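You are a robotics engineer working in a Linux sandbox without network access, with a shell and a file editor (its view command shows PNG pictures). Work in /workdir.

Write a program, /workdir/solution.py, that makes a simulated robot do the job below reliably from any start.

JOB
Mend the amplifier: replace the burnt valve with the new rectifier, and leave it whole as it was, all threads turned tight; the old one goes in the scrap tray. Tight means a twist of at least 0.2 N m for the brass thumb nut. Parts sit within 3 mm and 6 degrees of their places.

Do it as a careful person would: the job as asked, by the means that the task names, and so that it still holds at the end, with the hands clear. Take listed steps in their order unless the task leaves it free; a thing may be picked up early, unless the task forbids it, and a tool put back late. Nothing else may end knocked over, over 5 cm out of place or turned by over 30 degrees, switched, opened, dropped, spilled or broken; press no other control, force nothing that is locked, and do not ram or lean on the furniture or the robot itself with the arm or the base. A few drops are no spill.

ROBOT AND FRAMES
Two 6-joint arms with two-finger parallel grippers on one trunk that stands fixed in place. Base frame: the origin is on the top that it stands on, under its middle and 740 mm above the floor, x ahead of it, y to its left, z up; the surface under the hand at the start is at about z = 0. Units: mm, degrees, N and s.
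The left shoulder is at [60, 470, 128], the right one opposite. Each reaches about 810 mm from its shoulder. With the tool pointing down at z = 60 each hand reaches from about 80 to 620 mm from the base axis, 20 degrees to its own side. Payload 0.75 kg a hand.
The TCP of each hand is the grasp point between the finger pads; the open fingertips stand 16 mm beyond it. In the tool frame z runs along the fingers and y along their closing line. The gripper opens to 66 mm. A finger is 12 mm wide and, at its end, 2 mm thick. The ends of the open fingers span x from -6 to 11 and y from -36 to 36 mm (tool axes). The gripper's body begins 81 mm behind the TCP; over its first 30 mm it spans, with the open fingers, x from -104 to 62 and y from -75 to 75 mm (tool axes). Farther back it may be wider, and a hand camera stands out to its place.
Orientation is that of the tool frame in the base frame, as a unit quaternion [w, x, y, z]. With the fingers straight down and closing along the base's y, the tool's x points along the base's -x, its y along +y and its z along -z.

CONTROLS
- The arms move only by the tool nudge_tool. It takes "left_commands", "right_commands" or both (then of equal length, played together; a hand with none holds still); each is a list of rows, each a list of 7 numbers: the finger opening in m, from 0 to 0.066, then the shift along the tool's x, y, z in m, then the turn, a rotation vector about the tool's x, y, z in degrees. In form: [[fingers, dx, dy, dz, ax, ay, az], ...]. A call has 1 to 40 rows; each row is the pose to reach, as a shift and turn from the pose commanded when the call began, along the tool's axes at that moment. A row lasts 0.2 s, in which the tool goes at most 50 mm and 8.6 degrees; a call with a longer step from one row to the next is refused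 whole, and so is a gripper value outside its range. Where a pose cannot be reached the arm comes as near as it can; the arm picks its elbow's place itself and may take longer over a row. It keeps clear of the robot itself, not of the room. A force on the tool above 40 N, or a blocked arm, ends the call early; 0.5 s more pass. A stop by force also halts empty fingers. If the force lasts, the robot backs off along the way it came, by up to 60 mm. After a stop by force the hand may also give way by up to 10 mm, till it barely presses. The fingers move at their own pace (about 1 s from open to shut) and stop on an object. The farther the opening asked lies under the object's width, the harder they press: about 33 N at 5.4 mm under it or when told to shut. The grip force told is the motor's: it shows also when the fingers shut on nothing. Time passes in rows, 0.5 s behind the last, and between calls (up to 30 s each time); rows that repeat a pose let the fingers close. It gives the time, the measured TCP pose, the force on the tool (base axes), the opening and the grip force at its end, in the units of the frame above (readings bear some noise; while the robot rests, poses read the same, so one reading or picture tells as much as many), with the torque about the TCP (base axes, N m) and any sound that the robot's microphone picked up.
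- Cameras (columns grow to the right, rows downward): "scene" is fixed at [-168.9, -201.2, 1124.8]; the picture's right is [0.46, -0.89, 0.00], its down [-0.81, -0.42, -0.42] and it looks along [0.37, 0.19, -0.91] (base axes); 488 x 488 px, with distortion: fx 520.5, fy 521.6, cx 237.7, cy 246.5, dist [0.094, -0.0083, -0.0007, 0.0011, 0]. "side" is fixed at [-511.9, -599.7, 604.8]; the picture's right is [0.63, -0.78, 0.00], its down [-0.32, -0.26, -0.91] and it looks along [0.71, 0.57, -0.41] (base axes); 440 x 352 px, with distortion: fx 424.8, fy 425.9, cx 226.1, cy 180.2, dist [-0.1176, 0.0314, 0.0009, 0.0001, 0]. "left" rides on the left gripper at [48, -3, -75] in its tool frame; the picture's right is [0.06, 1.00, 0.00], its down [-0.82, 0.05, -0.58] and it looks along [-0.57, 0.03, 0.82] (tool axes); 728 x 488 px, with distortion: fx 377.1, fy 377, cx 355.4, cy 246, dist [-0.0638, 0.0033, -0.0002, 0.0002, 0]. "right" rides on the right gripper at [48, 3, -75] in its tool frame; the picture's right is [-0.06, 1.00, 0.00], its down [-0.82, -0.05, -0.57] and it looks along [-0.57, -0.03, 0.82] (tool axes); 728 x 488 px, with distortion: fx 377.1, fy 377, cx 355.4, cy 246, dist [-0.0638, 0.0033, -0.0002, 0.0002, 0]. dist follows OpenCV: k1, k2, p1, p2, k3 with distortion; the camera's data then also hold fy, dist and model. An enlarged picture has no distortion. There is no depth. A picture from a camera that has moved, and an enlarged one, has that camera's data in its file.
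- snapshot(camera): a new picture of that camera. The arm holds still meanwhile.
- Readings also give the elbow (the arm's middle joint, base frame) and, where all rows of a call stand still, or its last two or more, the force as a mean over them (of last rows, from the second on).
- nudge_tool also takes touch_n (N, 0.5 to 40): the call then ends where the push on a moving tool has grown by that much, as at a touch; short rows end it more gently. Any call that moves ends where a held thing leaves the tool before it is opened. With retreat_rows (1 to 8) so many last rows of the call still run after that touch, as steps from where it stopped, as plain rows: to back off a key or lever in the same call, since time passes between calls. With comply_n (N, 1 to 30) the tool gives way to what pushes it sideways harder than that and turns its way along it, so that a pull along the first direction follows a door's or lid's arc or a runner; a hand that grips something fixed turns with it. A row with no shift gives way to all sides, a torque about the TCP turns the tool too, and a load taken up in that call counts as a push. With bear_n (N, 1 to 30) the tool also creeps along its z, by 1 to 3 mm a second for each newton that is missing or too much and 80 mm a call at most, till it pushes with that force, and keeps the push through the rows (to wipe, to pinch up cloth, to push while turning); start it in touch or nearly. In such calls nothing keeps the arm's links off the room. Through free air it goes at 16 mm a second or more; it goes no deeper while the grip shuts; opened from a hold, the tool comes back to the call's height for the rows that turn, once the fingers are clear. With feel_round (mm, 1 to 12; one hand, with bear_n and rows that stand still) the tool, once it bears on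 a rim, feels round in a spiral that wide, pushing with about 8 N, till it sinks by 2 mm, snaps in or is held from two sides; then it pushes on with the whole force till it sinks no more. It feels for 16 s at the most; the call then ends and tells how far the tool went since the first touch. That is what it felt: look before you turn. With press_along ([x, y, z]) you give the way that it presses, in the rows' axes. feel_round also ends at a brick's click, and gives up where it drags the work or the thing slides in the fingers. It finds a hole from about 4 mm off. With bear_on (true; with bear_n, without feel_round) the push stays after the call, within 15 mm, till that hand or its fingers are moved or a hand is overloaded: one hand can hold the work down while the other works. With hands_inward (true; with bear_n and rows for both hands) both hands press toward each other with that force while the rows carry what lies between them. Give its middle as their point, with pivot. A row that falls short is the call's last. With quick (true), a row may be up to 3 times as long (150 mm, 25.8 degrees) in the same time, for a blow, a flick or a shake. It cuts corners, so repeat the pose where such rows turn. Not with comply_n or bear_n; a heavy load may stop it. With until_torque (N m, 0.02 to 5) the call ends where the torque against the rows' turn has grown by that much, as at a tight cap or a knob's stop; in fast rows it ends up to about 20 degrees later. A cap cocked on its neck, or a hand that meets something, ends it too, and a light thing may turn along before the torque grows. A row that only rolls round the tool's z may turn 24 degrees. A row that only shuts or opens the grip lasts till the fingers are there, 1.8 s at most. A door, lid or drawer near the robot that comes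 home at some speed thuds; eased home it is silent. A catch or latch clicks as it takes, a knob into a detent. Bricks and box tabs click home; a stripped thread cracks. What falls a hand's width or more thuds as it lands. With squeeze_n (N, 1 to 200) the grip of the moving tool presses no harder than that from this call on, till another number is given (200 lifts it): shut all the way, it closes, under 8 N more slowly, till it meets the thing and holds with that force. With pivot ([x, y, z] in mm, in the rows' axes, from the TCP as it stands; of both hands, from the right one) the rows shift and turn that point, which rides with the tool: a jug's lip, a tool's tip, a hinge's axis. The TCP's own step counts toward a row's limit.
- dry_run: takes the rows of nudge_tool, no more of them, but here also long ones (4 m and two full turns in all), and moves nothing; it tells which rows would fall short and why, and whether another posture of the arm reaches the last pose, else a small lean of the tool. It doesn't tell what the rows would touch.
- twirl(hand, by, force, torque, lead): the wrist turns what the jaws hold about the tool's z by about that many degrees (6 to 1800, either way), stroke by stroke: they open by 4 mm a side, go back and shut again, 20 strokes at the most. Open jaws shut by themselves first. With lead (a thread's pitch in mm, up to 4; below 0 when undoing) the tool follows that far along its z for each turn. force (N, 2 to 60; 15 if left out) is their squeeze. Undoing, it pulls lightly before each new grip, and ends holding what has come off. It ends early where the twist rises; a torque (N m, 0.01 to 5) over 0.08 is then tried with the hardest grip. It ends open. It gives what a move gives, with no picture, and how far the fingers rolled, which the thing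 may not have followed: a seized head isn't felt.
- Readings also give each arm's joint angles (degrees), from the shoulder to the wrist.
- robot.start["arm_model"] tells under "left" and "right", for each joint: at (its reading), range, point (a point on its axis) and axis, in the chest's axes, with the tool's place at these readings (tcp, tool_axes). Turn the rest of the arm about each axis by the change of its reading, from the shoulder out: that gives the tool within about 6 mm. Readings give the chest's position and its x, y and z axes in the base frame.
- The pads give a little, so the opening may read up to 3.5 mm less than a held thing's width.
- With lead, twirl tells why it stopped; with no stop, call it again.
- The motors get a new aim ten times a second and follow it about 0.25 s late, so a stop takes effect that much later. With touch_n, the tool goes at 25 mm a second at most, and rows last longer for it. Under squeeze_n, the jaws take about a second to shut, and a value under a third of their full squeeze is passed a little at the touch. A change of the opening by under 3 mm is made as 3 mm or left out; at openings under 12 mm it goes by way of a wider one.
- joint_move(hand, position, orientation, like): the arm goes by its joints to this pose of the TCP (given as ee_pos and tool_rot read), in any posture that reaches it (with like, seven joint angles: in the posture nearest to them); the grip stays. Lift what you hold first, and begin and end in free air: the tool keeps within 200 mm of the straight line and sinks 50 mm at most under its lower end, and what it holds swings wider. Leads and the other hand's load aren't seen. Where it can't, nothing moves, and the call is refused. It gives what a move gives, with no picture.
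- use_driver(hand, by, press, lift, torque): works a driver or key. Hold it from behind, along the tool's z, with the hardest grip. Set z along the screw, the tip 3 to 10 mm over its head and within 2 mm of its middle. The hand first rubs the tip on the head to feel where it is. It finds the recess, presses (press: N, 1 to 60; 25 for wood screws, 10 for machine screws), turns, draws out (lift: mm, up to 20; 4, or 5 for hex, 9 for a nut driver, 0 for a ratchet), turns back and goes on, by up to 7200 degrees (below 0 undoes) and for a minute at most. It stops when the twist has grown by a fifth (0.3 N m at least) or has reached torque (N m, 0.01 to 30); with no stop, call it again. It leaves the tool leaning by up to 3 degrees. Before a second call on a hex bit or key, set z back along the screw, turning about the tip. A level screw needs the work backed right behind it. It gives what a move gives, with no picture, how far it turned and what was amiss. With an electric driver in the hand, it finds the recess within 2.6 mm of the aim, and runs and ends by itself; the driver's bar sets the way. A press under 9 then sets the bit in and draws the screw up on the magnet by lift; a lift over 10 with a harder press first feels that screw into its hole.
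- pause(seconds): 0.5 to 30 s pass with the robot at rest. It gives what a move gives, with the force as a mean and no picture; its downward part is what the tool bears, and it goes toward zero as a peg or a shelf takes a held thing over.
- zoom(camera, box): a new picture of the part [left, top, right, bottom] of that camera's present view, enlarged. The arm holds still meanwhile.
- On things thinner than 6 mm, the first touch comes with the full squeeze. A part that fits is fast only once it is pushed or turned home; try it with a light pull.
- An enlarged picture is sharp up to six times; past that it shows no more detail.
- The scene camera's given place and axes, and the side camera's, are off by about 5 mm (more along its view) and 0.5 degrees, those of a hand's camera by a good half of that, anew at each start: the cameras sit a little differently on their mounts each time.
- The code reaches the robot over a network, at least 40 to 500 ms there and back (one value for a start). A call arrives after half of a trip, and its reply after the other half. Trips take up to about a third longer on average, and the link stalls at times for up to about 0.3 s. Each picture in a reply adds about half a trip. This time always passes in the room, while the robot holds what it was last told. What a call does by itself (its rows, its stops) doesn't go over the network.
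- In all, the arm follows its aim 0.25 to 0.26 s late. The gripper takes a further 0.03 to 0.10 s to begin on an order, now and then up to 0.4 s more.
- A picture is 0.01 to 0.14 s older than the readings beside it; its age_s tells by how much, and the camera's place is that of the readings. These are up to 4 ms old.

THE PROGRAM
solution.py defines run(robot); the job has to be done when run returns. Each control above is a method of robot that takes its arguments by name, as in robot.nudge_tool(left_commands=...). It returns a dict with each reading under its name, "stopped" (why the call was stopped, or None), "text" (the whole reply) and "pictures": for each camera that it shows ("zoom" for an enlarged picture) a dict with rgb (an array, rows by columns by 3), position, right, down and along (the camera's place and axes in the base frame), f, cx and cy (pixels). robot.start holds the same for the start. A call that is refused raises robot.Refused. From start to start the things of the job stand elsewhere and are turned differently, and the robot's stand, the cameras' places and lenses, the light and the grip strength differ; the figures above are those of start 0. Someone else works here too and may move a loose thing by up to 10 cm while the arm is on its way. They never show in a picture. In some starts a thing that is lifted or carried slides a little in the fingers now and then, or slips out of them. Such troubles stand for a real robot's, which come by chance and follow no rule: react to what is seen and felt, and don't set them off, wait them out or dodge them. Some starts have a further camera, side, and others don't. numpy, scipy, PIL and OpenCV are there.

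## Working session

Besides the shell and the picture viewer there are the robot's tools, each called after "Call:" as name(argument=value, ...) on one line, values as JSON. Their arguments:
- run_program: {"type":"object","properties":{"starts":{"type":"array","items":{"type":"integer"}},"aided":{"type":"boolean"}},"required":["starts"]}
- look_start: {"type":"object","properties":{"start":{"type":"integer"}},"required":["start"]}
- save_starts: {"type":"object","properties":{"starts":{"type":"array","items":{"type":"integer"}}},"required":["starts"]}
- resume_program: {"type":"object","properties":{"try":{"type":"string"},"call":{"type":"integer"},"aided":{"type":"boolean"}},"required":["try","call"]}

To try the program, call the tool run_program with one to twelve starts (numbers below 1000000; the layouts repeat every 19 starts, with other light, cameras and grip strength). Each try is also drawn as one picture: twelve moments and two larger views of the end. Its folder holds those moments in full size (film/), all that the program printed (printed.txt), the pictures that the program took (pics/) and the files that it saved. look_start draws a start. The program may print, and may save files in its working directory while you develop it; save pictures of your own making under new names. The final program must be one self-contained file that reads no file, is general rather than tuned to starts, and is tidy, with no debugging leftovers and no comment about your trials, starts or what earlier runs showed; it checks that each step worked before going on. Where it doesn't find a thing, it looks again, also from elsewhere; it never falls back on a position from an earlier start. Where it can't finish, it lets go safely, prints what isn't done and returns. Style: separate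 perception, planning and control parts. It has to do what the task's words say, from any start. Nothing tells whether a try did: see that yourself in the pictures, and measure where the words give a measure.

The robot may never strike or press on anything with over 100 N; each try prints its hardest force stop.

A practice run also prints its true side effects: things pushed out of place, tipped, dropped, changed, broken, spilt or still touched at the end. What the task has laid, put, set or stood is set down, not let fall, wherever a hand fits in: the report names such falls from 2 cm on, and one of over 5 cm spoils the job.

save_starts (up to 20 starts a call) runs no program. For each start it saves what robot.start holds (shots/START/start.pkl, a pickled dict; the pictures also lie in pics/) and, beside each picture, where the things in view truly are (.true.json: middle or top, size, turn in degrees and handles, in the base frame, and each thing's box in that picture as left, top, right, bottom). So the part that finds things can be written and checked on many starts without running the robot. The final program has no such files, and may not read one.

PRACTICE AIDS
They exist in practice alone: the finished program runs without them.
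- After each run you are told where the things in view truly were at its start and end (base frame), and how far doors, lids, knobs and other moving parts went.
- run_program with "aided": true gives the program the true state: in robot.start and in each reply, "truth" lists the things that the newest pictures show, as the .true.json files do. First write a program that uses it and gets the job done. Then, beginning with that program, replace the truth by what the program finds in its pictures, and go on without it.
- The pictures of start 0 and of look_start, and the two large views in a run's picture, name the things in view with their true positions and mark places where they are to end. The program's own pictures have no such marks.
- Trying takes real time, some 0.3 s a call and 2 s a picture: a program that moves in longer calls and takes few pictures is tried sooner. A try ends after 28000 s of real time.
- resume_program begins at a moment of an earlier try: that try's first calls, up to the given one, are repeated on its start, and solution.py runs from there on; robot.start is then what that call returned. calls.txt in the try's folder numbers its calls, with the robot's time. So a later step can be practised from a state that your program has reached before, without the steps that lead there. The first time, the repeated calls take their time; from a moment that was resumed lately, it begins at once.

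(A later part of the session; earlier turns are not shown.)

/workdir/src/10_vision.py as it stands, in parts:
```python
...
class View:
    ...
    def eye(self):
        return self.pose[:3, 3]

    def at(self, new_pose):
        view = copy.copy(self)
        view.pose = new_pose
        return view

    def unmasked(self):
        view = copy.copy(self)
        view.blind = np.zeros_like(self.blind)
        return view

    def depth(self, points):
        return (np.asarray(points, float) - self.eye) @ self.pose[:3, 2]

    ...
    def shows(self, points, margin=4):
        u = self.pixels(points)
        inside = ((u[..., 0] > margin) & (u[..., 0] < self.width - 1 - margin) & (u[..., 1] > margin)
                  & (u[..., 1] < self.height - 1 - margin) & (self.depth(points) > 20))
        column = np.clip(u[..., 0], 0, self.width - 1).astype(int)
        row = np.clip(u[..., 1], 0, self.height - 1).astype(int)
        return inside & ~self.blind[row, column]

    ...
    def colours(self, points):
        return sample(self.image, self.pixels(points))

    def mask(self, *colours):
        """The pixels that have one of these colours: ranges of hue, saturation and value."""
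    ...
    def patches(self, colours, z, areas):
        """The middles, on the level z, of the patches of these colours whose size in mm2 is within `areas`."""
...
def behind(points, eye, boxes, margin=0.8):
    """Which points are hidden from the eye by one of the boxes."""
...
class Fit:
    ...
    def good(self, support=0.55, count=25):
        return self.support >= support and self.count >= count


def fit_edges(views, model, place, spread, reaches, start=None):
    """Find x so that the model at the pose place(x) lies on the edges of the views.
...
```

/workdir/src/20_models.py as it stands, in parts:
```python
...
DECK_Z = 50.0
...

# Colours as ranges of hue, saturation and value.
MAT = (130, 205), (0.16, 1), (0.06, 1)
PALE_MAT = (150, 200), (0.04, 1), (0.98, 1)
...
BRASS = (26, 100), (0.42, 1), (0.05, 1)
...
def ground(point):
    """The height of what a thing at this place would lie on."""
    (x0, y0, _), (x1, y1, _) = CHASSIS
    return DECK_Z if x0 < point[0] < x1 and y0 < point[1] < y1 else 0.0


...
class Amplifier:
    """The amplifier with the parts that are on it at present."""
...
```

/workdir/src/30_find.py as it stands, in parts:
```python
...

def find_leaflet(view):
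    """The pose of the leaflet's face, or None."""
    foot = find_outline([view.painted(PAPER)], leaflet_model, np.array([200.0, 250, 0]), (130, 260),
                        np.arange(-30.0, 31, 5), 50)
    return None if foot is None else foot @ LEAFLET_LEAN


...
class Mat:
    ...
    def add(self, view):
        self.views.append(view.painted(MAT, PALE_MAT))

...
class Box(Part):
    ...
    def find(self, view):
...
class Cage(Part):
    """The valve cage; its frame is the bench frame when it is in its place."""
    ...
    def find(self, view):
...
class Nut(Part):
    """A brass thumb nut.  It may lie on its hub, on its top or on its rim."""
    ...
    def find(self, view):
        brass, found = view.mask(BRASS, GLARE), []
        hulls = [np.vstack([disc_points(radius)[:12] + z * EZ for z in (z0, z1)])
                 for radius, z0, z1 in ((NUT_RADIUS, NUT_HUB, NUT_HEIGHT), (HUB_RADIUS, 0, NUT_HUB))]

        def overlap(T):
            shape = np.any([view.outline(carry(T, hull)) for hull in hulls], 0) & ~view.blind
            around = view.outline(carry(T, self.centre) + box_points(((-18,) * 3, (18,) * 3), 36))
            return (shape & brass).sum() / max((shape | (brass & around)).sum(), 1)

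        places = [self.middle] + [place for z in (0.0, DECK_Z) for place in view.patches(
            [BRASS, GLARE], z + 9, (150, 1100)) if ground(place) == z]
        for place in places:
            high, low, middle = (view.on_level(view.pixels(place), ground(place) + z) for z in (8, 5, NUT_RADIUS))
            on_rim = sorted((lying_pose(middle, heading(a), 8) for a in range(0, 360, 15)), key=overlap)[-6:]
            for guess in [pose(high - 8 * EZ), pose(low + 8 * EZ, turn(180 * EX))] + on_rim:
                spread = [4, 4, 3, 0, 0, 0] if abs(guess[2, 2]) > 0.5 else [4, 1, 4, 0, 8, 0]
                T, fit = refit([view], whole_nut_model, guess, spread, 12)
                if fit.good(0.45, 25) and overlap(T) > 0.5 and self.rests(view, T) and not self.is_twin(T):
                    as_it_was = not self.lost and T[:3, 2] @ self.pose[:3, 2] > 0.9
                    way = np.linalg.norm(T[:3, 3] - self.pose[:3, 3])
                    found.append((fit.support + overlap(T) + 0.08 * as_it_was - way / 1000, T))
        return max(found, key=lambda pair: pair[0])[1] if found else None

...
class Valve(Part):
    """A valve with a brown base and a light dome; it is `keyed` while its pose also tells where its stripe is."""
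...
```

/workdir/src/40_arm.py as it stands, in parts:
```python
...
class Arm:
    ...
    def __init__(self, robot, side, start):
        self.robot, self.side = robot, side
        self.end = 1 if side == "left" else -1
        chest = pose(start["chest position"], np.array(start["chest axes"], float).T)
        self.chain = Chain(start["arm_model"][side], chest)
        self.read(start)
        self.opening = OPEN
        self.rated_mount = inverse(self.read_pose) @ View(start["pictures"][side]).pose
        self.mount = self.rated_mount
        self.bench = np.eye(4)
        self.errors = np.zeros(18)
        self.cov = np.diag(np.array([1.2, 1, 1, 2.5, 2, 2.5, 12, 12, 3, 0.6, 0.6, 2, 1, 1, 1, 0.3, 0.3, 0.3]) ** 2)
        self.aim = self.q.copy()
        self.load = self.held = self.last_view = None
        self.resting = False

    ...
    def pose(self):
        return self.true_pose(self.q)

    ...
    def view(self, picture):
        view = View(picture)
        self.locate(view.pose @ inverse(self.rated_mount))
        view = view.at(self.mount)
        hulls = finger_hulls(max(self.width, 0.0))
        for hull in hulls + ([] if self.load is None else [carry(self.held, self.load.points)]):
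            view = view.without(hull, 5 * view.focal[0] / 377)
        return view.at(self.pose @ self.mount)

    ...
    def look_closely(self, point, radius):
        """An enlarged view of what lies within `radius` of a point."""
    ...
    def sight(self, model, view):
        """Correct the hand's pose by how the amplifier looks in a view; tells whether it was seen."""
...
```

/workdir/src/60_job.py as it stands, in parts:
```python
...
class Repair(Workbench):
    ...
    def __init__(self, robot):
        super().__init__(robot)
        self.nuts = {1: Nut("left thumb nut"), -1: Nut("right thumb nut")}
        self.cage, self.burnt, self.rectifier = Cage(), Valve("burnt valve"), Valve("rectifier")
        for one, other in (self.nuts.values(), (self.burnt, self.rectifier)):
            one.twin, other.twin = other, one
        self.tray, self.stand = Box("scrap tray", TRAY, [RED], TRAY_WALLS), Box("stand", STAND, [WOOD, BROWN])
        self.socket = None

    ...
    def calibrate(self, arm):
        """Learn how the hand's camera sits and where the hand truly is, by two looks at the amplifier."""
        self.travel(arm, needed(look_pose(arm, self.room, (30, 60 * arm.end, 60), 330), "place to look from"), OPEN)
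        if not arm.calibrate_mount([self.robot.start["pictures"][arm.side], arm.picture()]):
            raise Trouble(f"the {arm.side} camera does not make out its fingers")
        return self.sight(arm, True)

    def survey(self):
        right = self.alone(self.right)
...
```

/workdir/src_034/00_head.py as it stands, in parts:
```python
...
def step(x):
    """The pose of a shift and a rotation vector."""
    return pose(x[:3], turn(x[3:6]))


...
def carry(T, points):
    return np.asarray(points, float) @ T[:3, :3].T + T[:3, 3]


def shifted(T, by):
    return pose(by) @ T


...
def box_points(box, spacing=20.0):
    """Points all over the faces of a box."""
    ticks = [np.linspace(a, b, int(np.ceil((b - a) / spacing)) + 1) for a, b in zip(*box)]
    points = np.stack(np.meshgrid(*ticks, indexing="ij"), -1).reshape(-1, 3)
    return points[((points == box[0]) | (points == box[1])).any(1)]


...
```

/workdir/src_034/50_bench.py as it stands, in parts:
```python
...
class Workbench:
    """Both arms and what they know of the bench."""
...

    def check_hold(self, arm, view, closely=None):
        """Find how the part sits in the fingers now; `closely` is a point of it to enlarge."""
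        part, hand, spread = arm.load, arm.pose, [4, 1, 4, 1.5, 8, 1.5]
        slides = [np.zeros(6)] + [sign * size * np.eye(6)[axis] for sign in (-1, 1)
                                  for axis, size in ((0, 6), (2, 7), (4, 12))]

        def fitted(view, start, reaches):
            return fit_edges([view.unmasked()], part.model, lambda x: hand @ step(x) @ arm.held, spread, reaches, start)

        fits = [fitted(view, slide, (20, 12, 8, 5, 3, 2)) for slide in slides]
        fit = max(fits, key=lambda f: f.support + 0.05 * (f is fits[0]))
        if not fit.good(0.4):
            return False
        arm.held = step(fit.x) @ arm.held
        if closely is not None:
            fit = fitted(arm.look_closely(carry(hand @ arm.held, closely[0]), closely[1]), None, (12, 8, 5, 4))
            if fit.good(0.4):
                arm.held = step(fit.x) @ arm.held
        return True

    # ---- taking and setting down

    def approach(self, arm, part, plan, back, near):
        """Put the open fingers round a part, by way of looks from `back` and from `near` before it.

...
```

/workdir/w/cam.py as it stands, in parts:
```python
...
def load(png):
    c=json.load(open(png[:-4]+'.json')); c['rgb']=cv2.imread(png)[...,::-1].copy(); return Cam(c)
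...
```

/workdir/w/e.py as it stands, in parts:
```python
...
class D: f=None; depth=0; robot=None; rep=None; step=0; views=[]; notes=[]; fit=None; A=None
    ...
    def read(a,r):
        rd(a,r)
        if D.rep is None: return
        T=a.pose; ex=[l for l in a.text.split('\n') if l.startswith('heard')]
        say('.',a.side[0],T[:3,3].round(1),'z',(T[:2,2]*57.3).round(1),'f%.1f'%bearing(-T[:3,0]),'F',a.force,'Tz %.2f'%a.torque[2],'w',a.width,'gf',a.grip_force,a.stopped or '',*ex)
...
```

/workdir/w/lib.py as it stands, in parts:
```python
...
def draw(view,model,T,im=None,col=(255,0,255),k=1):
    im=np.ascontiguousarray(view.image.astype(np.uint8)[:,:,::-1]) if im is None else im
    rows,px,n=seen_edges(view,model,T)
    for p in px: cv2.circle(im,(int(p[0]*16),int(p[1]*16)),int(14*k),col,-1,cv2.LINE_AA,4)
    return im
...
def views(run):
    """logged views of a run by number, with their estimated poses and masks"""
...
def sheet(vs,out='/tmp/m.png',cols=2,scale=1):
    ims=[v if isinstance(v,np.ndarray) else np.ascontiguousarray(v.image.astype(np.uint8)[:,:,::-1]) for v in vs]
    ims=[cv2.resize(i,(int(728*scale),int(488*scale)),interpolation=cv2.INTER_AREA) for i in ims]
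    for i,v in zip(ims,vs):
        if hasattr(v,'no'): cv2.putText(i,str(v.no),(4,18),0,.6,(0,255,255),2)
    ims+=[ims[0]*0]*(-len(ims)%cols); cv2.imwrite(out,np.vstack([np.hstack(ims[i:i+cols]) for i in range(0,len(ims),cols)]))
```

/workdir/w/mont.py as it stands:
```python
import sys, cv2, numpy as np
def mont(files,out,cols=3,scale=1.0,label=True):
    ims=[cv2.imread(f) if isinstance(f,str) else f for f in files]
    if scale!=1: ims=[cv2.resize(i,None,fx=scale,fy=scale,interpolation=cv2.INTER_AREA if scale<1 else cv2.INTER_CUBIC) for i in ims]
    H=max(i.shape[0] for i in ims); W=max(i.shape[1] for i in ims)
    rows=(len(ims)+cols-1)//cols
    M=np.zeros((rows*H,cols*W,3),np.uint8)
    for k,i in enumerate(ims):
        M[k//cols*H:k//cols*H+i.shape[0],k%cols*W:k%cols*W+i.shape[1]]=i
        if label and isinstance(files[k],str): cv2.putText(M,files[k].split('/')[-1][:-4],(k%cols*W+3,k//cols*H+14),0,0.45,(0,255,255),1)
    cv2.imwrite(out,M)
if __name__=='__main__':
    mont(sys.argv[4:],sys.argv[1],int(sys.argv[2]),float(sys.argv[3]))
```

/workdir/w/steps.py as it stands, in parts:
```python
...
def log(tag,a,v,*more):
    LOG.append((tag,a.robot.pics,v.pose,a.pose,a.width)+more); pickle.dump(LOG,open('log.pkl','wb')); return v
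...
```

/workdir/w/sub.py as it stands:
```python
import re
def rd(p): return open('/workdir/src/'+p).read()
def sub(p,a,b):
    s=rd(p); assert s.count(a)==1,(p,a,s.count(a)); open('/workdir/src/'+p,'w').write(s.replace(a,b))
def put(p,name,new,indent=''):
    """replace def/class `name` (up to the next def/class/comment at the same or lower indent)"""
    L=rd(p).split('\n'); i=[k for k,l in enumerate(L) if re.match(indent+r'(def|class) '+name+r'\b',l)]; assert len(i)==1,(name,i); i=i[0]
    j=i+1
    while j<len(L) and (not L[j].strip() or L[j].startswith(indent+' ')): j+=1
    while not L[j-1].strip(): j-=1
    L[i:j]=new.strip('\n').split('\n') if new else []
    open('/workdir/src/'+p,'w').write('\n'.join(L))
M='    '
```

```bash
cd /workdir && for r in 025_start58 025_start63 043_start112; do echo == $r; n=$(grep -n "TROUBLE the valve cage has slipped" runs/$r/log.txt | head -1 | cut -d: -f1); sed -n "$((n-14)),$((n+1))p" runs/$r/log.txt | grep -v "fits\|pic " | cut -c1-200;  sed -n "$n,\$p" runs/$r/log.txt | grep "=spot  valve cage" | head -2 | cut -c1-200; done; python3 w/mont.py /tmp/m.png 2 0.8 runs/025_start58/film.png runs/043_start112/film.png
```

```text
== 025_start58
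 484  1023   . r [-258.2 -142.4   95.5] z [-0.3  9.7] f89.5 F [-1.3  0.5  5.8] Tz -0.17 w 53.5 gf 32.4 
 484  1023 >lift_cage 
 485  1024  . r [-258.7 -144.   121.6] z [-0.4  9.2] f89.5 F [-1.2  1.1 -5.7] Tz -0.08 w 53.7 gf 33.1 
 486  1024 sight R False 0.67/6 0.67/6 moved [ 0.  0.  0. -0. -0.  0.]
 486  1024 >check_hold  R pic70
 486  1024 =check_hold -> False held T([ 25.6  -0.3 142.2] b-90.2 z[-10.    0.2  -1. ]) at T([-258.9 -147.   -22.9] b-0.2 z[0.2 1.  1. ]) 
 486  1024 >travel  L T([-91.9 246.1 224.2] b125.0 z[ 21.1 -30.2  -0.8]) 66.00
 487  1030  . l [-89.9 244.5 220.9] z [ 21.4 -29.8] f-54.4 F [-2.8 -2.1  3.6] Tz -0.02 w 66.0 gf 0.1 
 488  1030 sight L True 0.96/437 moved [-0.5  0.7  0.8 -0.  -0.2  0.1]
 488  1030 >travel  R T([  0.2   0.3 257.5] b-90.2 z[-0.1 10.  -1. ])
 489  1033  . r [-227.1 -205.4  207.5] z [-0.4  9.5] f89.4 F [ 1.2 -2.9 -1.2] Tz -0.01 w 0.0 gf 26.5 stopped in row 4 (right hand): the held thing left the tool; the commanded pose is now the measured
 489  1033  !! TROUBLE the valve cage has slipped out of the fingers
 489  1033 RECOVER 489: the valve cage has slipped out of the fingers @put_cage_on>travel>follow>send>command
 499  1049   =spot  valve cage pic72 -> True mid [-235.2 -168.    54.3] true [-236. -167.   53.] yaw -91.0 tilt 0 cpu7
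 501  1057   =spot  valve cage pic73 -> True mid [-236.  -167.6   53.9] true [-236. -167.   53.] yaw -91.0 tilt 0 
== 025_start63
 138   549    . r [  0.6  -6.4 177.5] z [0.5 9.9] f90.2 F [ 1.3  6.1 -0.5] Tz 0.06 w 65.9 gf 0.1 
 139   550    . r [  0.2  -5.  177.5] z [ 0.3 10.3] f90.2 F [0.9 8.4 0.1] Tz -0.07 w 65.9 gf 0.0 
 140   551    . r [  0.1  -6.9 177.2] z [0.4 9.7] f90.3 F [ 0.8  4.  -1.4] Tz -0.02 w 65.9 gf 0.1 
 141   552    . r [  0.2  -5.8 177.8] z [ 0.3 10.1] f90.2 F [ 2.3 11.   1.8] Tz 0.08 w 65.9 gf 0.0 
 141   552   =settle -> 0.56  
 142   554   . r [  0.8  -0.6 148.6] z [ 0.3 10.2] f89.7 F [0.8 0.6 2.8] Tz 0.04 w 65.9 gf 0.0 
 142   554  >settle R T([  0.   -0.1 143. ] b-90.0 z[ 0.2  9.9 -1. ]) within=0.80
 143   554   . r [  0.5  -0.1 142.7] z [ 0.3 10.2] f89.7 F [0.7 2.5 2.4] Tz -0.11 w 65.9 gf 0.0 
 143   554  =settle -> 0.52  
 143   554  >grasp  R valve cage
 144   556   . r [  0.4  -0.8 141.3] z [ 0.2 10.1] f90.0 F [-0.5 -3.9 -0.4] Tz -0.06 w 53.6 gf 32.7 
 144   556 >lift_cage 
 145   558  . r [ -0.4  -1.  160.3] z [0.2 9.9] f90.2 F [-0.5 -7.4 -6. ] Tz 0.06 w 53.6 gf 32.5 
 146   560  . r [ -1.4  -1.7 217.7] z [0.  9.8] f89.8 F [-0.6 -7.3 -4.5] Tz 0.02 w 0.0 gf 24.1 stopped in row 7 (right hand): the held thing left the tool; the commanded pose is now the measured one
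 146   560  !! TROUBLE the valve cage has slipped out of the fingers
 146   560 RECOVER 146: the valve cage has slipped out of the fingers @take_cage_off>lift_cage>move>follow>send>command
 152   568  =spot  valve cage pic22 -> True mid [  1.3   0.2 102.2] true [  1.   1. 103.] yaw -90.0 tilt 0 
 154   571  =spot  valve cage pic23 -> True mid [  2.7  -1.2 105.5] true [  1.   1. 103.] yaw -90.0 tilt 0 
== 043_start112
 375   913 . l [ 24.4 234.9 295.5] z [ -4.9 -24.5] f-98.9 F [-1.2  1.1 -5.6] Tz -0.02 w 65.9 gf 0.2 
 375   913 . r [ -0.2  -1.1 263.3] z [ 0.4 10.9] f90.0 F [-0.5 -6.4 -2.8] Tz -0.11 w 53.8 gf 32.4 
 376   914 . r [ -0.6  -0.5 263.2] z [ 0.3 11.1] f90.1 F [0.3 5.1 3.2] Tz -0.02 w 53.8 gf 33.1 
 377   915 . r [ -0.7  -0.3 262.9] z [ 0.3 11.1] f90.1 F [0.5 7.  2.7] Tz 0.02 w 53.8 gf 32.2 
 377   915 >leave 
 377   915  >rest  L
 377   915   >travel  L T([114.9 383.2 350. ] b-179.9 z[ 0.  0. -1.])
 378   919    . l [114.5 381.2 350.8] z [-0.6 -0.7] f-0.3 F [-2.8 -1.  -4.4] Tz -0.08 w 65.9 gf 0.0 
 378   919  >rest  L
 378   919  >lift_cage 
 378   919  =cage_place R   -> T([-259.2 -179.   -50. ] b0.0 z[0. 0. 1.])  
 378   919  >set_down  R T([-259.2 -179.   -50. ] b0.0 z[0. 0. 1.]) 66.00 50
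 378   919   >travel  R T([-259.4 -179.7  122.6] b-89.8 z[ 0.2 10.  -1. ])
 379   927    . r [-187.6 -298.9  269.2] z [ 0.7 10.6] f90.4 F [-1.9  1.9  1.7] Tz 0.08 w 0.0 gf 22.6 stopped in row 16 (right hand): the held thing left the tool; the commanded pose is now the measur
 379   927    !! TROUBLE the valve cage has slipped out of the fingers
 379   927  RECOVER 379: the valve cage has slipped out of the fingers @put_away>take_cage_off>set_down>travel>follow>send>command
```

View /workdir/runs/043_start112/film.png

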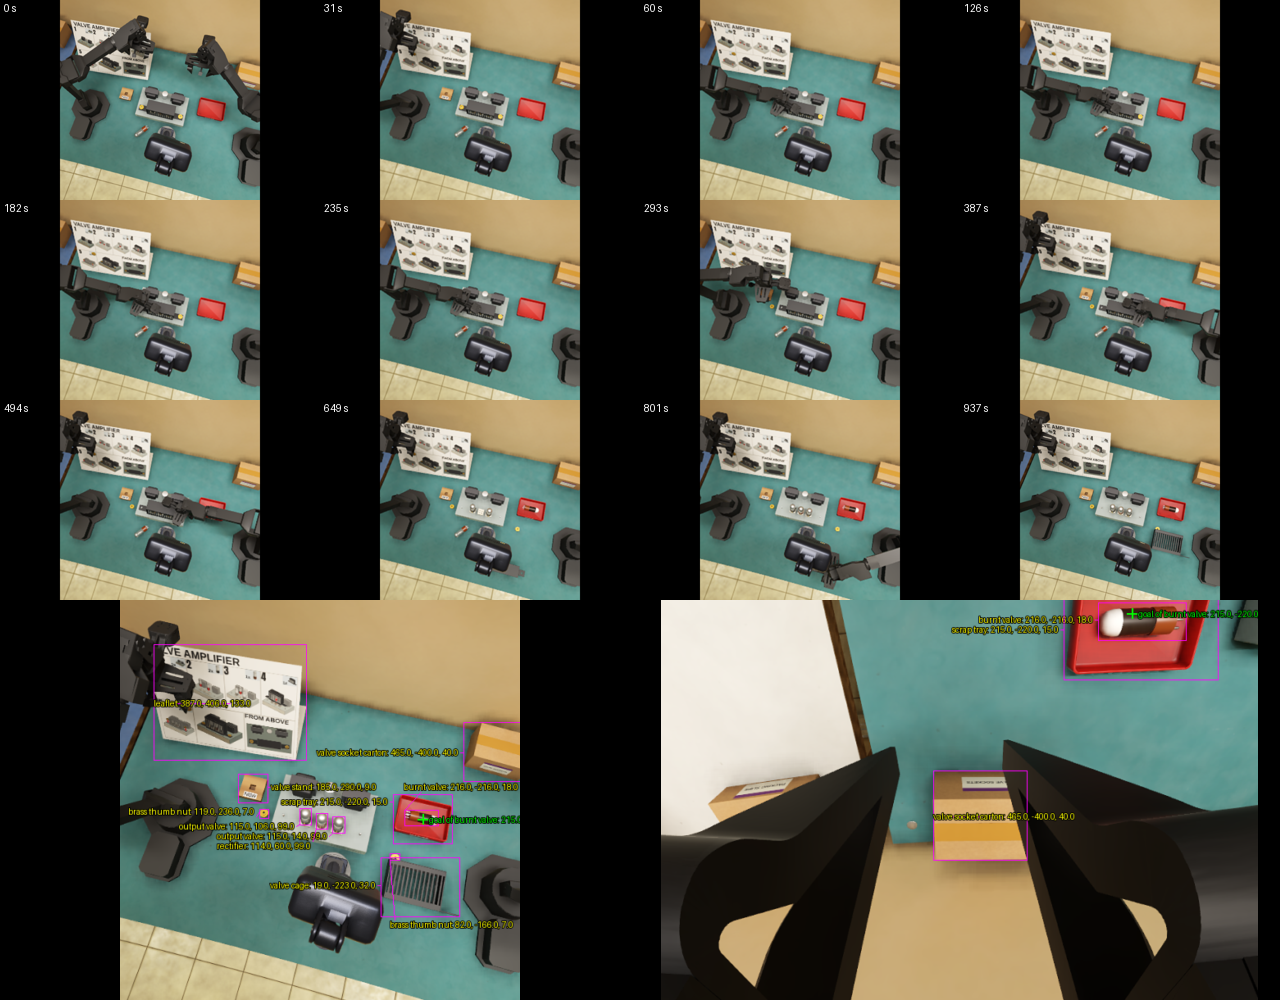

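```bash
cd /workdir && cat > /tmp/v5.py <<'E'
exec(open('/workdir/w/lib.py').read())
V=views('043_start78'); W=views('043_start171')
print([(l['no'],l['side']) for l in W.L][:10])
sheet([V[n] for n in (19,77,78)]+[W[n] for n in (2,6,7,8,9,10)],scale=.65,cols=3)
E
OMP_NUM_THREADS=1 python3 /tmp/v5.py; grep "=spot\|leaflet" runs/043_start171/log.txt | head -12 | cut -c1-150
```

```text
[(2, 'right'), (3, 'right'), (4, 'right'), (6, 'left'), (7, 'left'), (8, 'left'), (9, 'left'), (10, 'left'), (11, 'left'), (12, 'left')]
   9    22 =spot  scrap tray pic4 -> True mid [ 102.6 -279.9   12.4] true [ 100. -280.   15.] yaw -90.0 tilt 0 
  19    38 =spot  stand pic9 -> True mid [ 69.9 230.5  11.4] true [ 70. 230.   9.] yaw -90.0 tilt 0 
  19    38 =spot  rectifier pic9 -> False  cpu3
  19    38 =spot  rectifier pic8 -> False  
  19    38 =spot  rectifier pic7 -> False  
  19    38 =spot  rectifier pic6 -> False  
  19    38 =find_leaflet pic9 -> None  
  21    54  =spot  rectifier pic10 -> False  cpu7
  23    62  =spot  rectifier pic11 -> False  cpu4
  25    68  =spot  rectifier pic12 -> False  cpu3
  27    73  =spot  rectifier pic13 -> False  
  29    77  =spot  rectifier pic14 -> False  
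```

View /tmp/m.png

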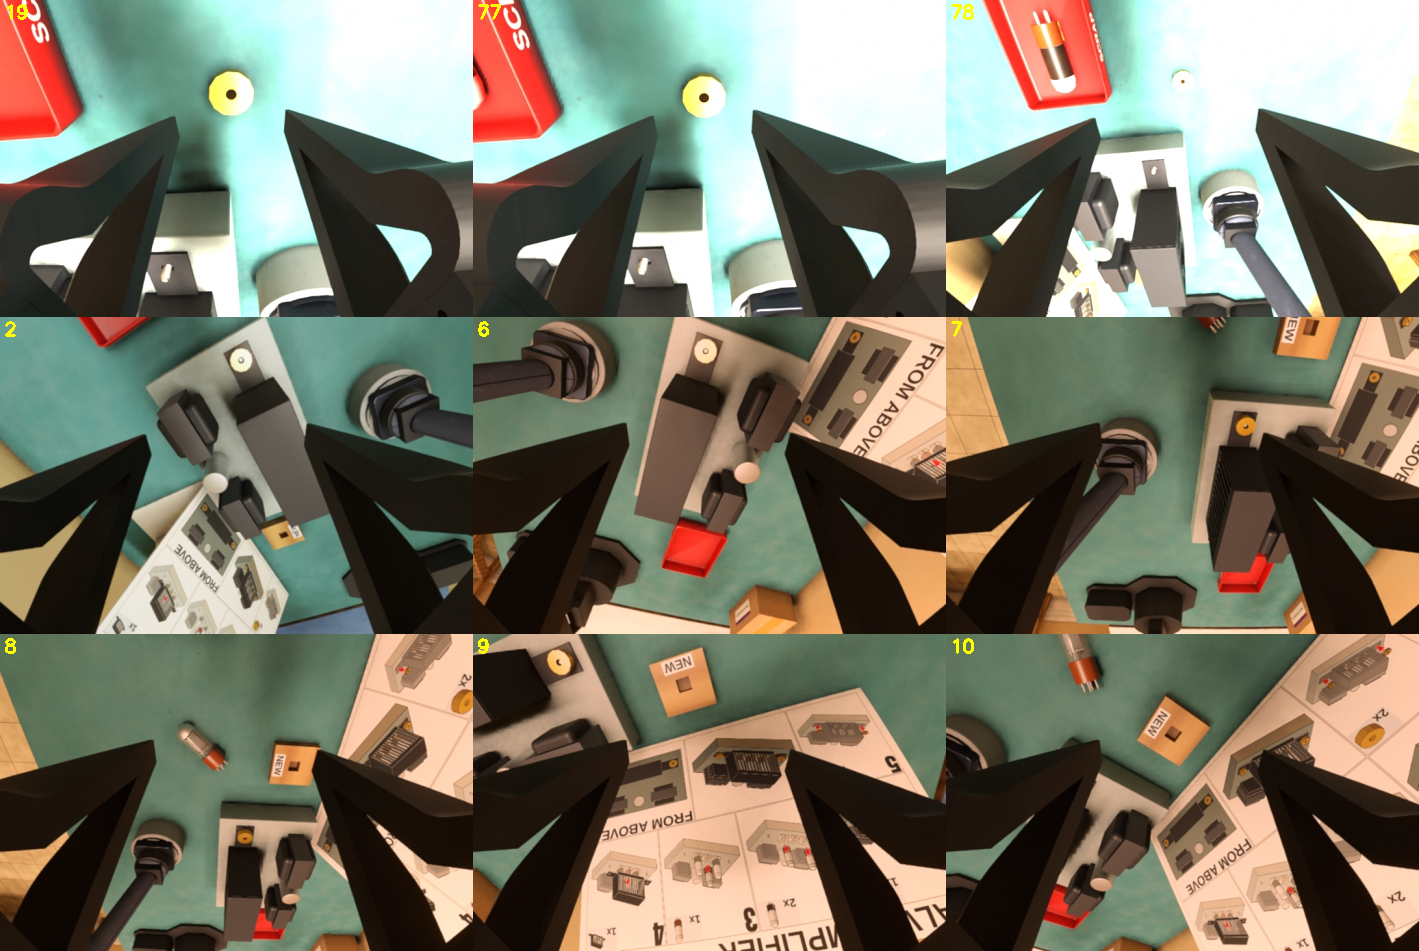

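```bash
cd /workdir && cat > /tmp/v6.py <<'E'
exec(open('/workdir/w/lib.py').read())
rows=[]
for run in sorted(glob.glob('runs/03[24]_*')+glob.glob('runs/043_*')):
    V=views(run[5:])
    for side in('right','left'):
        no=next(l['no'] for l in V.L if l['side']==side); v=V[no]; a=Amplifier()
        P=box_points(((-40,-135,50),(120,135,50)),6); P=np.unique(P,axis=0)
        boxes=[(np.subtract(l,4),np.add(h,4)) for l,h in a(v.eye)[1][1:]]
        P=P[v.shows(P)&~behind(P,v.eye,boxes,0)]; c=v.colours(P); ok=c.max(1)<245; c=c[ok]
        m=np.median(c/c.mean(1,keepdims=True),0)
        mat=v.image[v.mask(MAT)]; mm=np.median(mat/mat.mean(1,keepdims=True),0)
        rows.append(np.r_[m,mm/m]); print(run[9:].replace('start',''),side[0],len(c),int(np.median(c)),m.round(2),(mm/m).round(2),end=' | ' if side=='right' else '\n')
rows=np.array(rows); print(np.median(rows,0).round(3),rows.std(0).round(3))
E
OMP_NUM_THREADS=1 python3 /tmp/v6.py
```

```text
57 r 298 158 [1.03 1.04 0.93] [0.74 1.14 1.14] | 57 l 290 141 [1.04 1.04 0.92] [0.75 1.13 1.14]
60 r 303 119 [1.01 1.04 0.95] [0.72 1.14 1.15] | 60 l 252 147 [0.99 1.04 0.97] [0.73 1.13 1.13]
61 r 253 138 [1.04 1.03 0.94] [nan nan nan] | 61 l 295 141 [1.01 1.04 0.95] [0.73 1.14 1.13]
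63 r 233 152 [1.06 1.04 0.9 ] [0.74 1.14 1.15] | 63 l 301 103 [1.05 1.03 0.92] [0.73 1.14 1.14]
65 r 311 126 [1.06 1.03 0.91] [0.73 1.15 1.15] | 65 l 296 138 [1.06 1.03 0.91] [0.74 1.15 1.13]
66 r 322 133 [1.01 1.03 0.97] [0.72 1.14 1.14] | 66 l 333 144 [0.99 1.04 0.98] [0.73 1.14 1.12]
67 r 334 173 [1.02 1.03 0.95] [0.76 1.13 1.12] | 67 l 263 173 [1.05 1.04 0.92] [0.76 1.13 1.13]
68 r 359 144 [0.91 1.06 1.03] [0.71 1.12 1.12] | 68 l 301 126 [0.99 1.04 0.97] [0.72 1.14 1.13]
69 r 282 161 [1.01 1.03 0.96] [0.75 1.12 1.13] | 69 l 298 147 [1.01 1.04 0.95] [0.76 1.11 1.13]
70 r 284 158 [1.03 1.04 0.93] [0.73 1.13 1.15] | 70 l 334 151 [1.   1.04 0.96] [0.75 1.13 1.12]
72 r 271 164 [1.03 1.04 0.93] [0.74 1.14 1.13] | 72 l 276 118 [1.04 1.05 0.9 ] [0.74 1.13 1.15]
73 r 334 134 [1.01 1.03 0.96] [0.73 1.14 1.14] | 73 l 289 124 [1.09 1.02 0.9 ] [0.74 1.15 1.14]
67 r 334 173 [1.02 1.03 0.95] [0.76 1.13 1.12] | 67 l 263 174 [1.05 1.03 0.92] [0.76 1.13 1.13]
68 r 360 143 [0.91 1.06 1.03] [0.71 1.12 1.12] | 68 l 331 125 [0.99 1.04 0.97] [0.72 1.14 1.14]
74 r 334 161 [1.02 1.05 0.94] [0.75 1.13 1.12] | 74 l 363 144 [1.05 1.05 0.9 ] [0.76 1.13 1.13]
75 r 299 126 [1.11 1.03 0.86] [0.74 1.15 1.16] | 75 l 298 110 [1.04 1.05 0.91] [0.73 1.13 1.15]
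76 r 274 132 [1.   1.03 0.98] [0.72 1.13 1.14] | 76 l 271 126 [1.03 1.03 0.94] [0.74 1.13 1.14]
77 r 363 154 [1.07 1.03 0.9 ] [0.75 1.14 1.13] | 77 l 333 152 [1.05 1.03 0.93] [0.75 1.14 1.12]
78 r 34 128 [1.07 1.04 0.89] [0.78 1.04 1.21] | 78 l 330 157 [1.06 1.03 0.92] [0.76 1.13 1.13]
79 r 326 129 [1.01 1.03 0.97] [0.72 1.14 1.14] | 79 l 254 126 [0.98 1.03 1.  ] [0.72 1.13 1.14]
80 r 285 142 [1.06 1.03 0.91] [0.75 1.14 1.14] | 80 l 280 147 [1.03 1.05 0.93] [0.74 1.14 1.13]
81 r 261 147 [1.06 1.03 0.91] [0.75 1.13 1.14] | 81 l 266 157 [0.98 1.05 0.97] [0.75 1.12 1.13]
82 r 290 127 [1.04 1.06 0.9 ] [0.73 1.14 1.15] | 82 l 290 117 [1.05 1.05 0.9 ] [0.73 1.14 1.15]
83 r 233 158 [0.95 1.03 1.02] [0.72 1.12 1.13] | 83 l 254 151 [0.96 1.04 1.  ] [0.73 1.12 1.13]
107 r 276 183 [0.99 1.02 0.99] [0.75 1.12 1.12] | 107 l 320 160 [1.05 1.02 0.94] [0.76 1.13 1.13]
112 r 333 156 [0.99 1.03 0.98] [0.73 1.13 1.13] | 112 l 298 184 [0.99 1.03 0.98] [0.74 1.13 1.12]
122 r 292 119 [1.   1.03 0.97] [0.71 1.14 1.14] | 122 l 286 104 [0.99 1.05 0.97] [0.71 1.13 1.14]
132 r 270 163 [1.04 1.04 0.92] [0.75 1.13 1.13] | 132 l 300 158 [1.07 1.03 0.9 ] [0.76 1.14 1.12]
144 r 326 91 [1.05 1.05 0.9 ] [0.72 1.15 1.15] | 144 l 333 120 [1.04 1.05 0.92] [0.73 1.14 1.14]
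154 r 300 104 [0.95 1.05 1.  ] [0.7  1.14 1.14] | 154 l 299 128 [1.01 1.04 0.96] [0.72 1.13 1.14]
171 r 275 153 [1.02 1.04 0.94] [0.75 1.13 1.13] | 171 l 301 147 [1.2  0.99 0.81] [0.75 1.16 1.17]
76 r 276 133 [1.   1.03 0.98] [0.72 1.13 1.14] | 76 l 301 126 [1.03 1.03 0.94] [0.74 1.13 1.14]
78 r 37 146 [1.06 1.04 0.89] [0.79 1.04 1.2 ] | 78 l 329 156 [1.06 1.03 0.92] [0.76 1.13 1.13]
79 r 326 131 [1.01 1.03 0.97] [0.71 1.14 1.14] | 79 l 255 127 [0.97 1.03 1.  ] [0.72 1.13 1.14]
[1.03 1.03 0.94  nan  nan  nan] [0.04 0.01 0.04  nan  nan  nan]/tmp/v6.py:11: RuntimeWarning: invalid value encountered in divide
  mat=v.image[v.mask(MAT)]; mm=np.median(mat/mat.mean(1,keepdims=True),0)
```

```bash
cd /workdir && cat > /tmp/ed5.py <<'E'
exec(open('/workdir/w/sub.py').read())
sub('10_vision.py','''    def depth(self, points):''','''    def balanced(self, gains):
        """The view with its red, green and blue scaled; what is glaring white stays so."""
        view = copy.copy(self)
        view.image = np.minimum(self.image * (gains + (1 - gains) * (self.image / 255) ** 8), 255).astype(np.float32)
        return view

    def depth(self, points):''')
sub('20_models.py','''# Colours as ranges''','''DECK_TINT = np.array([1.02, 1.035, 0.945])  # its red, green and blue over their mean
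# Colours as ranges''')
sub('20_models.py','''GLARE = ''','''PALE_BRASS = (45, 75), (0.1, 1), (0.96, 1)
GLARE = ''')
sub('30_find.py','''def find_leaflet(''','''def white_balance(view, amplifier):
    """The gains for red, green and blue that give the amplifier's deck its true tint."""
    points = box_points(((-40, -135, DECK_Z), (120, 135, DECK_Z)), 6)
    hidden = behind(points, view.eye, amplifier(view.eye)[1][1:], -4)
    colours = view.colours(points[view.shows(points) & ~hidden]) + 1
    colours = colours[colours.max(1) < 245]
    return DECK_TINT / np.median(colours / colours.mean(1, keepdims=True), 0) if len(colours) > 20 else np.ones(3)


def find_leaflet(''')
sub('30_find.py','''        brass, found = view.mask(BRASS, GLARE), []
''','''        colours = [BRASS, PALE_BRASS if view.mask(PALE_MAT).mean() > 0.03 else GLARE]
        brass, found = view.mask(*colours), []
''')
sub('30_find.py','''        places = [self.middle] + [place for z in (0.0, DECK_Z) for place in view.patches(
            [BRASS, GLARE], z + 9, (150, 1100)) if ground(place) == z]
''','''        places = [self.middle] + [place for z in (0.0, DECK_Z) for place in view.patches(colours, z + 9, (150, 1100))
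                                  if ground(place) == z]
''')
sub('40_arm.py','''        self.mount = self.rated_mount
''','''        self.mount, self.balance = self.rated_mount, np.ones(3)
''')
sub('40_arm.py','''        view = view.at(self.mount)
        hulls''','''        view = view.at(self.mount).balanced(self.balance)
        hulls''')
put('50_bench.py','check_hold','''
    def check_hold(self, arm, view, closely=None):
        """Find how the part sits in the fingers now; `closely` is a point of it to enlarge."""
        part, hand, spread = arm.load, arm.pose, [4, 1, 4, 1.5, 8, 1.5]
        slides = [np.zeros(6)] + [sign * size * np.eye(6)[axis] for sign in (-1, 1)
                                  for axis, size in ((0, 6), (2, 7), (4, 12))]
        slides += [np.r_[-drop * hand[2, :3], 0, 0, 0] for drop in part.drops]

        def fitted(view, slide, reaches):
            fit = fit_edges([view.unmasked()], part.model, lambda x: hand @ step(slide + x) @ arm.held, spread, reaches)
            return fit, step(slide + fit.x) @ arm.held

        fits = [fitted(view, slide, (20, 12, 8, 5, 3, 2)) for slide in slides]
        fit, held = max(fits, key=lambda pair: pair[0].support + 0.05 * (pair is fits[0]))
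        if not fit.good(0.4):
            return False
        arm.held = held
        if closely is not None:
            close_view = arm.look_closely(carry(hand @ held, closely[0]), closely[1])
            fit, held = fitted(close_view, slides[0], (12, 8, 5, 4))
            if fit.good(0.4):
                arm.held = held
        return True
''',M)
sub('60_job.py','''        return self.sight(arm, True)

    def survey''','''        arm.balance = arm.balance * white_balance(self.sight(arm, True), self.amplifier)
        return self.sight(arm)

    def survey''')
sub('60_job.py','''"""Learn how the hand's camera sits and where the hand truly is, by two looks at the amplifier."""''','''"""Learn how the hand's camera sits, how it shows colours and where the hand truly is."""''')
E
python3 /tmp/ed5.py; grep -n "drops" src/*; sed -n '/def check_hold/,/return True/p' src_034/50_bench.py; cat w/tn3.py | head -40
```

```text
src/50_bench.py:96:        slides += [np.r_[-drop * hand[2, :3], 0, 0, 0] for drop in part.drops]
    def check_hold(self, arm, view, closely=None):
        """Find how the part sits in the fingers now; `closely` is a point of it to enlarge."""
        part, hand, spread = arm.load, arm.pose, [4, 1, 4, 1.5, 8, 1.5]
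        slides = [np.zeros(6)] + [sign * size * np.eye(6)[axis] for sign in (-1, 1)
                                  for axis, size in ((0, 6), (2, 7), (4, 12))]

        def fitted(view, start, reaches):
            return fit_edges([view.unmasked()], part.model, lambda x: hand @ step(x) @ arm.held, spread, reaches, start)

        fits = [fitted(view, slide, (20, 12, 8, 5, 3, 2)) for slide in slides]
        fit = max(fits, key=lambda f: f.support + 0.05 * (f is fits[0]))
        if not fit.good(0.4):
            return False
        arm.held = step(fit.x) @ arm.held
        if closely is not None:
            fit = fitted(arm.look_closely(carry(hand @ arm.held, closely[0]), closely[1]), None, (12, 8, 5, 4))
            if fit.good(0.4):
                arm.held = step(fit.x) @ arm.held
        return True
exec(open('/workdir/w/lib.py').read())
import re,collections
res=collections.Counter(); ims=[]
def one(name,v,s,lost):
    t=v.l['truth']; A=np.r_[np.array(t['amplifier chassis']['centre'][:2])-[40,0],0]; tr=t['nut+1' if s=='left' else 'nut-1']; c=np.array(tr['centre'])-A
    vis=v.shows(c+disc_points(14)).all() and not behind(c[None],v.eye,[CHASSIS,CAGE])[0]
    n=Nut('n'); n.twin=Nut('t'); n.twin.pose=v.l['parts'][('right' if s=='left' else 'left')+' thumb nut']; n.lost=lost
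    n.pose=pose(c+([40,-50,60] if lost else [1.5,-1,-6.5])); T=n.find(v); e=''
    if T is None: k='none' if vis else 'ok-none'
    else:
        e=(carry(T,n.centre)-c).round(1); ti=angle_between(T[:3,2],EZ)
        k='ok' if np.linalg.norm(e)<4 and abs(ti-tr['tilt'])<20 else 'state' if np.linalg.norm(e)<9 else 'WRONG'
        if k=='ok' and 45<ti<135 and abs(wrap(bearing(T[:3,2])-{106:15,-44:46,-35:55}.get(tr['yaw'],0)))>15: k='turned'
    d=v.depth(c); res[(int(tr['tilt']+45)//90*90,'near' if d<200 else 'far',k)]+=1
    D_=n.dbg; rival=next((x for x in D_ if x[1]!=D_[0][1] or (x[1]==90 and abs(wrap(x[2]-D_[0][2]))>40)),None)
    if k not in('ok','ok-none') or (k=='ok' and rival and D_[0][0]-rival[0]<.1 and d<200):
        print(name,v.no,'d%d'%d,lost,k,e,tr['tilt'],D_[:1],rival)
        p=v.pixels(c if k!='WRONG' else T[:3,3]); h=int(max(30*v.focal[0]/v.depth(c),30)); im=np.ascontiguousarray(v.image.astype(np.uint8)[:,:,::-1])
        im=cv2.resize(cv2.getRectSubPix(im,(3*h,2*h),tuple(map(float,p))),(728,488)); cv2.putText(im,name[-2:]+':'+str(v.no),(10,60),0,2,(0,255,255),4); ims.append(im)
for run in sorted(sum((glob.glob('/workdir/runs/'+g) for g in sys.argv[1:]),[])):
    name=run.split('/')[-1]; V=views(name); txt=open(run+'/log.txt').read()
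    items=[(int(n),s) for s,n in re.findall(r'=spot  (left|right) thumb nut pic(\d+)',txt)]
    if name.startswith('031'): items=[(l['no'],'left') for l in V.L if l['f']<450 and not l['load'] and l['no']>5]
    for no,s in items[:44]: one(name,V[no],s,name.startswith('031') or len(items)>10)
for k,v in sorted(res.items()): print(k,v)
if ims: sheet(ims[:20],cols=5,scale=.3)
```

```bash
cd /workdir && cat > /tmp/ed6.py <<'E'
exec(open('/workdir/w/sub.py').read())
put('50_bench.py','check_hold','''
    def check_hold(self, arm, view, closely=None):
        """Find how the part sits in the fingers now; `closely` is a point of it to enlarge."""
        part, hand, spread = arm.load, arm.pose, [4, 1, 4, 1.5, 8, 1.5]
        slides = [sign * size * np.eye(6)[axis] for sign in (-1, 1) for axis, size in ((0, 6), (2, 7), (4, 12))]

        def fitted(view, held, start=None, reaches=(20, 12, 8, 5, 3, 2)):
            fit = fit_edges([view.unmasked()], part.model, lambda x: hand @ step(x) @ held, spread, reaches, start)
            return fit, step(fit.x) @ held

        fits = [fitted(view, arm.held, slide) for slide in [None] + slides]
        if not any(fit.good(0.6) for fit, _ in fits):
            drops = np.arange(12, np.ptp(part.points[:, 2]) / 2.5, 6)
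            fits += [fitted(view, shifted(arm.held, -drop * hand[2, :3])) for drop in drops]
        fit, held = max(fits, key=lambda pair: pair[0].support + 0.05 * (pair is fits[0]))
        if fit.good(0.4):
            arm.held = held
        if fit.good(0.4) and closely is not None:
            view = arm.look_closely(carry(hand @ held, closely[0]), closely[1])
            fit, held = fitted(view, held, reaches=(12, 8, 5, 4))
            if fit.good(0.4):
                arm.held = held
''',M)
E
python3 /tmp/ed6.py; grep -n "check_hold" src/60_job.py src/50_bench.py; cat > /tmp/v7.py <<'E'
exec(open('/workdir/w/lib.py').read())
import re
class A: pass
def test(run,no):
    v=views(run)[no]; a=A(); a.load={'valve cage':Cage(),'rectifier':Valve('r'),'burnt valve':Valve('b')}.get(v.l['load'],Nut('n')); a.pose=v.l['hand']; a.held=v.l['held']
    F=[]; fe=fit_edges
    def g(*x,**k): r=fe(*x,**k); F.append(round(r.support,2)); return r
    globals()['fit_edges']=g
    Workbench.check_hold(None,a,v); globals()['fit_edges']=fe
    print(run,no,v.l['load'],v.l['held'][:3,3].round(),'->',a.held[:3,3].round(),F)
    return draw(v.unmasked(),a.load.model,a.pose@a.held)
ims=[test('043_start112',49),test('043_start112',51),test('025_start58',70)]
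for run in('043_start79',):
    t=open('runs/'+run+'/log.txt').read()
    for no in re.findall(r'>check_hold  L pic(\d+)\n.*=check_hold -> False',t): ims.append(test(run,int(no)))
V=views('043_start78')
for no in(19,77,78):
    n=Nut('n'); n.twin=Nut('t'); n.pose=pose((-50,-217,0)); n.lost=False; T=n.find(V[no]); print(no,None if T is None else T[:3,2:].round(1).T)
W=views('043_start171'); g=white_balance(W[6],Amplifier()); print(g)
r=Valve('r'); r.twin=Valve('b'); T=r.find(W[8].balanced(g)); print(None if T is None else carry(T,r.centre), find_leaflet(W[9].balanced(g)) is not None)
sheet(ims[:5]+[W[8].balanced(g)],scale=.65,cols=3)
E
OMP_NUM_THREADS=1 python3 /tmp/v7.py
```

```text
src/60_job.py:198:            self.check_hold(arm, self.sight(arm, True), (NUT_HEIGHT * EZ, 22))
src/60_job.py:360:        self.check_hold(arm, self.sight(arm))
src/60_job.py:382:        self.check_hold(arm, self.sight(arm))
src/60_job.py:436:        self.check_hold(arm, arm.look())
src/60_job.py:514:            self.check_hold(arm, self.sight(arm))
src/60_job.py:518:            self.check_hold(arm, self.sight(arm, True), (45 * EZ, 45))
src/50_bench.py:91:    def check_hold(self, arm, view, closely=None):
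src/50_bench.py:174:        self.check_hold(arm, self.sight(arm))
src/50_bench.py:197:        self.check_hold(arm, view)
043_start112 49 valve cage [ 24.   0. 143.] -> [ 28.   5. 166.] [0.0, 0.02, 0.11, 0.08, 0.01, 0.05, 0.21, 0.92, 0.92, 0.92, 0.92, 0.92, 0.06]
043_start112 51 valve cage [ 24.   0. 143.] -> [ 28.   4. 166.] [0.21, 0.17, 0.11, 0.14, 0.14, 0.27, 0.35, 0.37, 0.69, 0.69, 0.69, 0.69, 0.07]
025_start58 70 valve cage [ 26.  -0. 142.] -> [ 29.  -2. 167.] [0.14, 0.17, 0.39, 0.16, 0.02, 0.03, 0.23, 0.91, 0.91, 0.91, 0.91, 0.91, 0.91]
043_start79 44 rectifier [58. -0. -7.] -> [58. -0. -7.] [0.21, 0.31, 0.25, 0.32, 0.29, 0.25, 0.26, 0.27, 0.32, 0.35, 0.33, 0.35]
043_start79 45 rectifier [58. -0. -7.] -> [63. -0.  9.] [0.27, 0.28, 0.23, 0.29, 0.32, 0.2, 0.35, 0.47, 0.4, 0.38, 0.31, 0.34]
19 [[  -0.    -0.     1. ]
 [ -50.5 -216.7    1.5]]
77 [[  -0.    -0.     1. ]
 [ -49.9 -216.9    2.8]]
78 None
[0.85 1.04 1.16]
[-76.98 249.3   11.51] True
```

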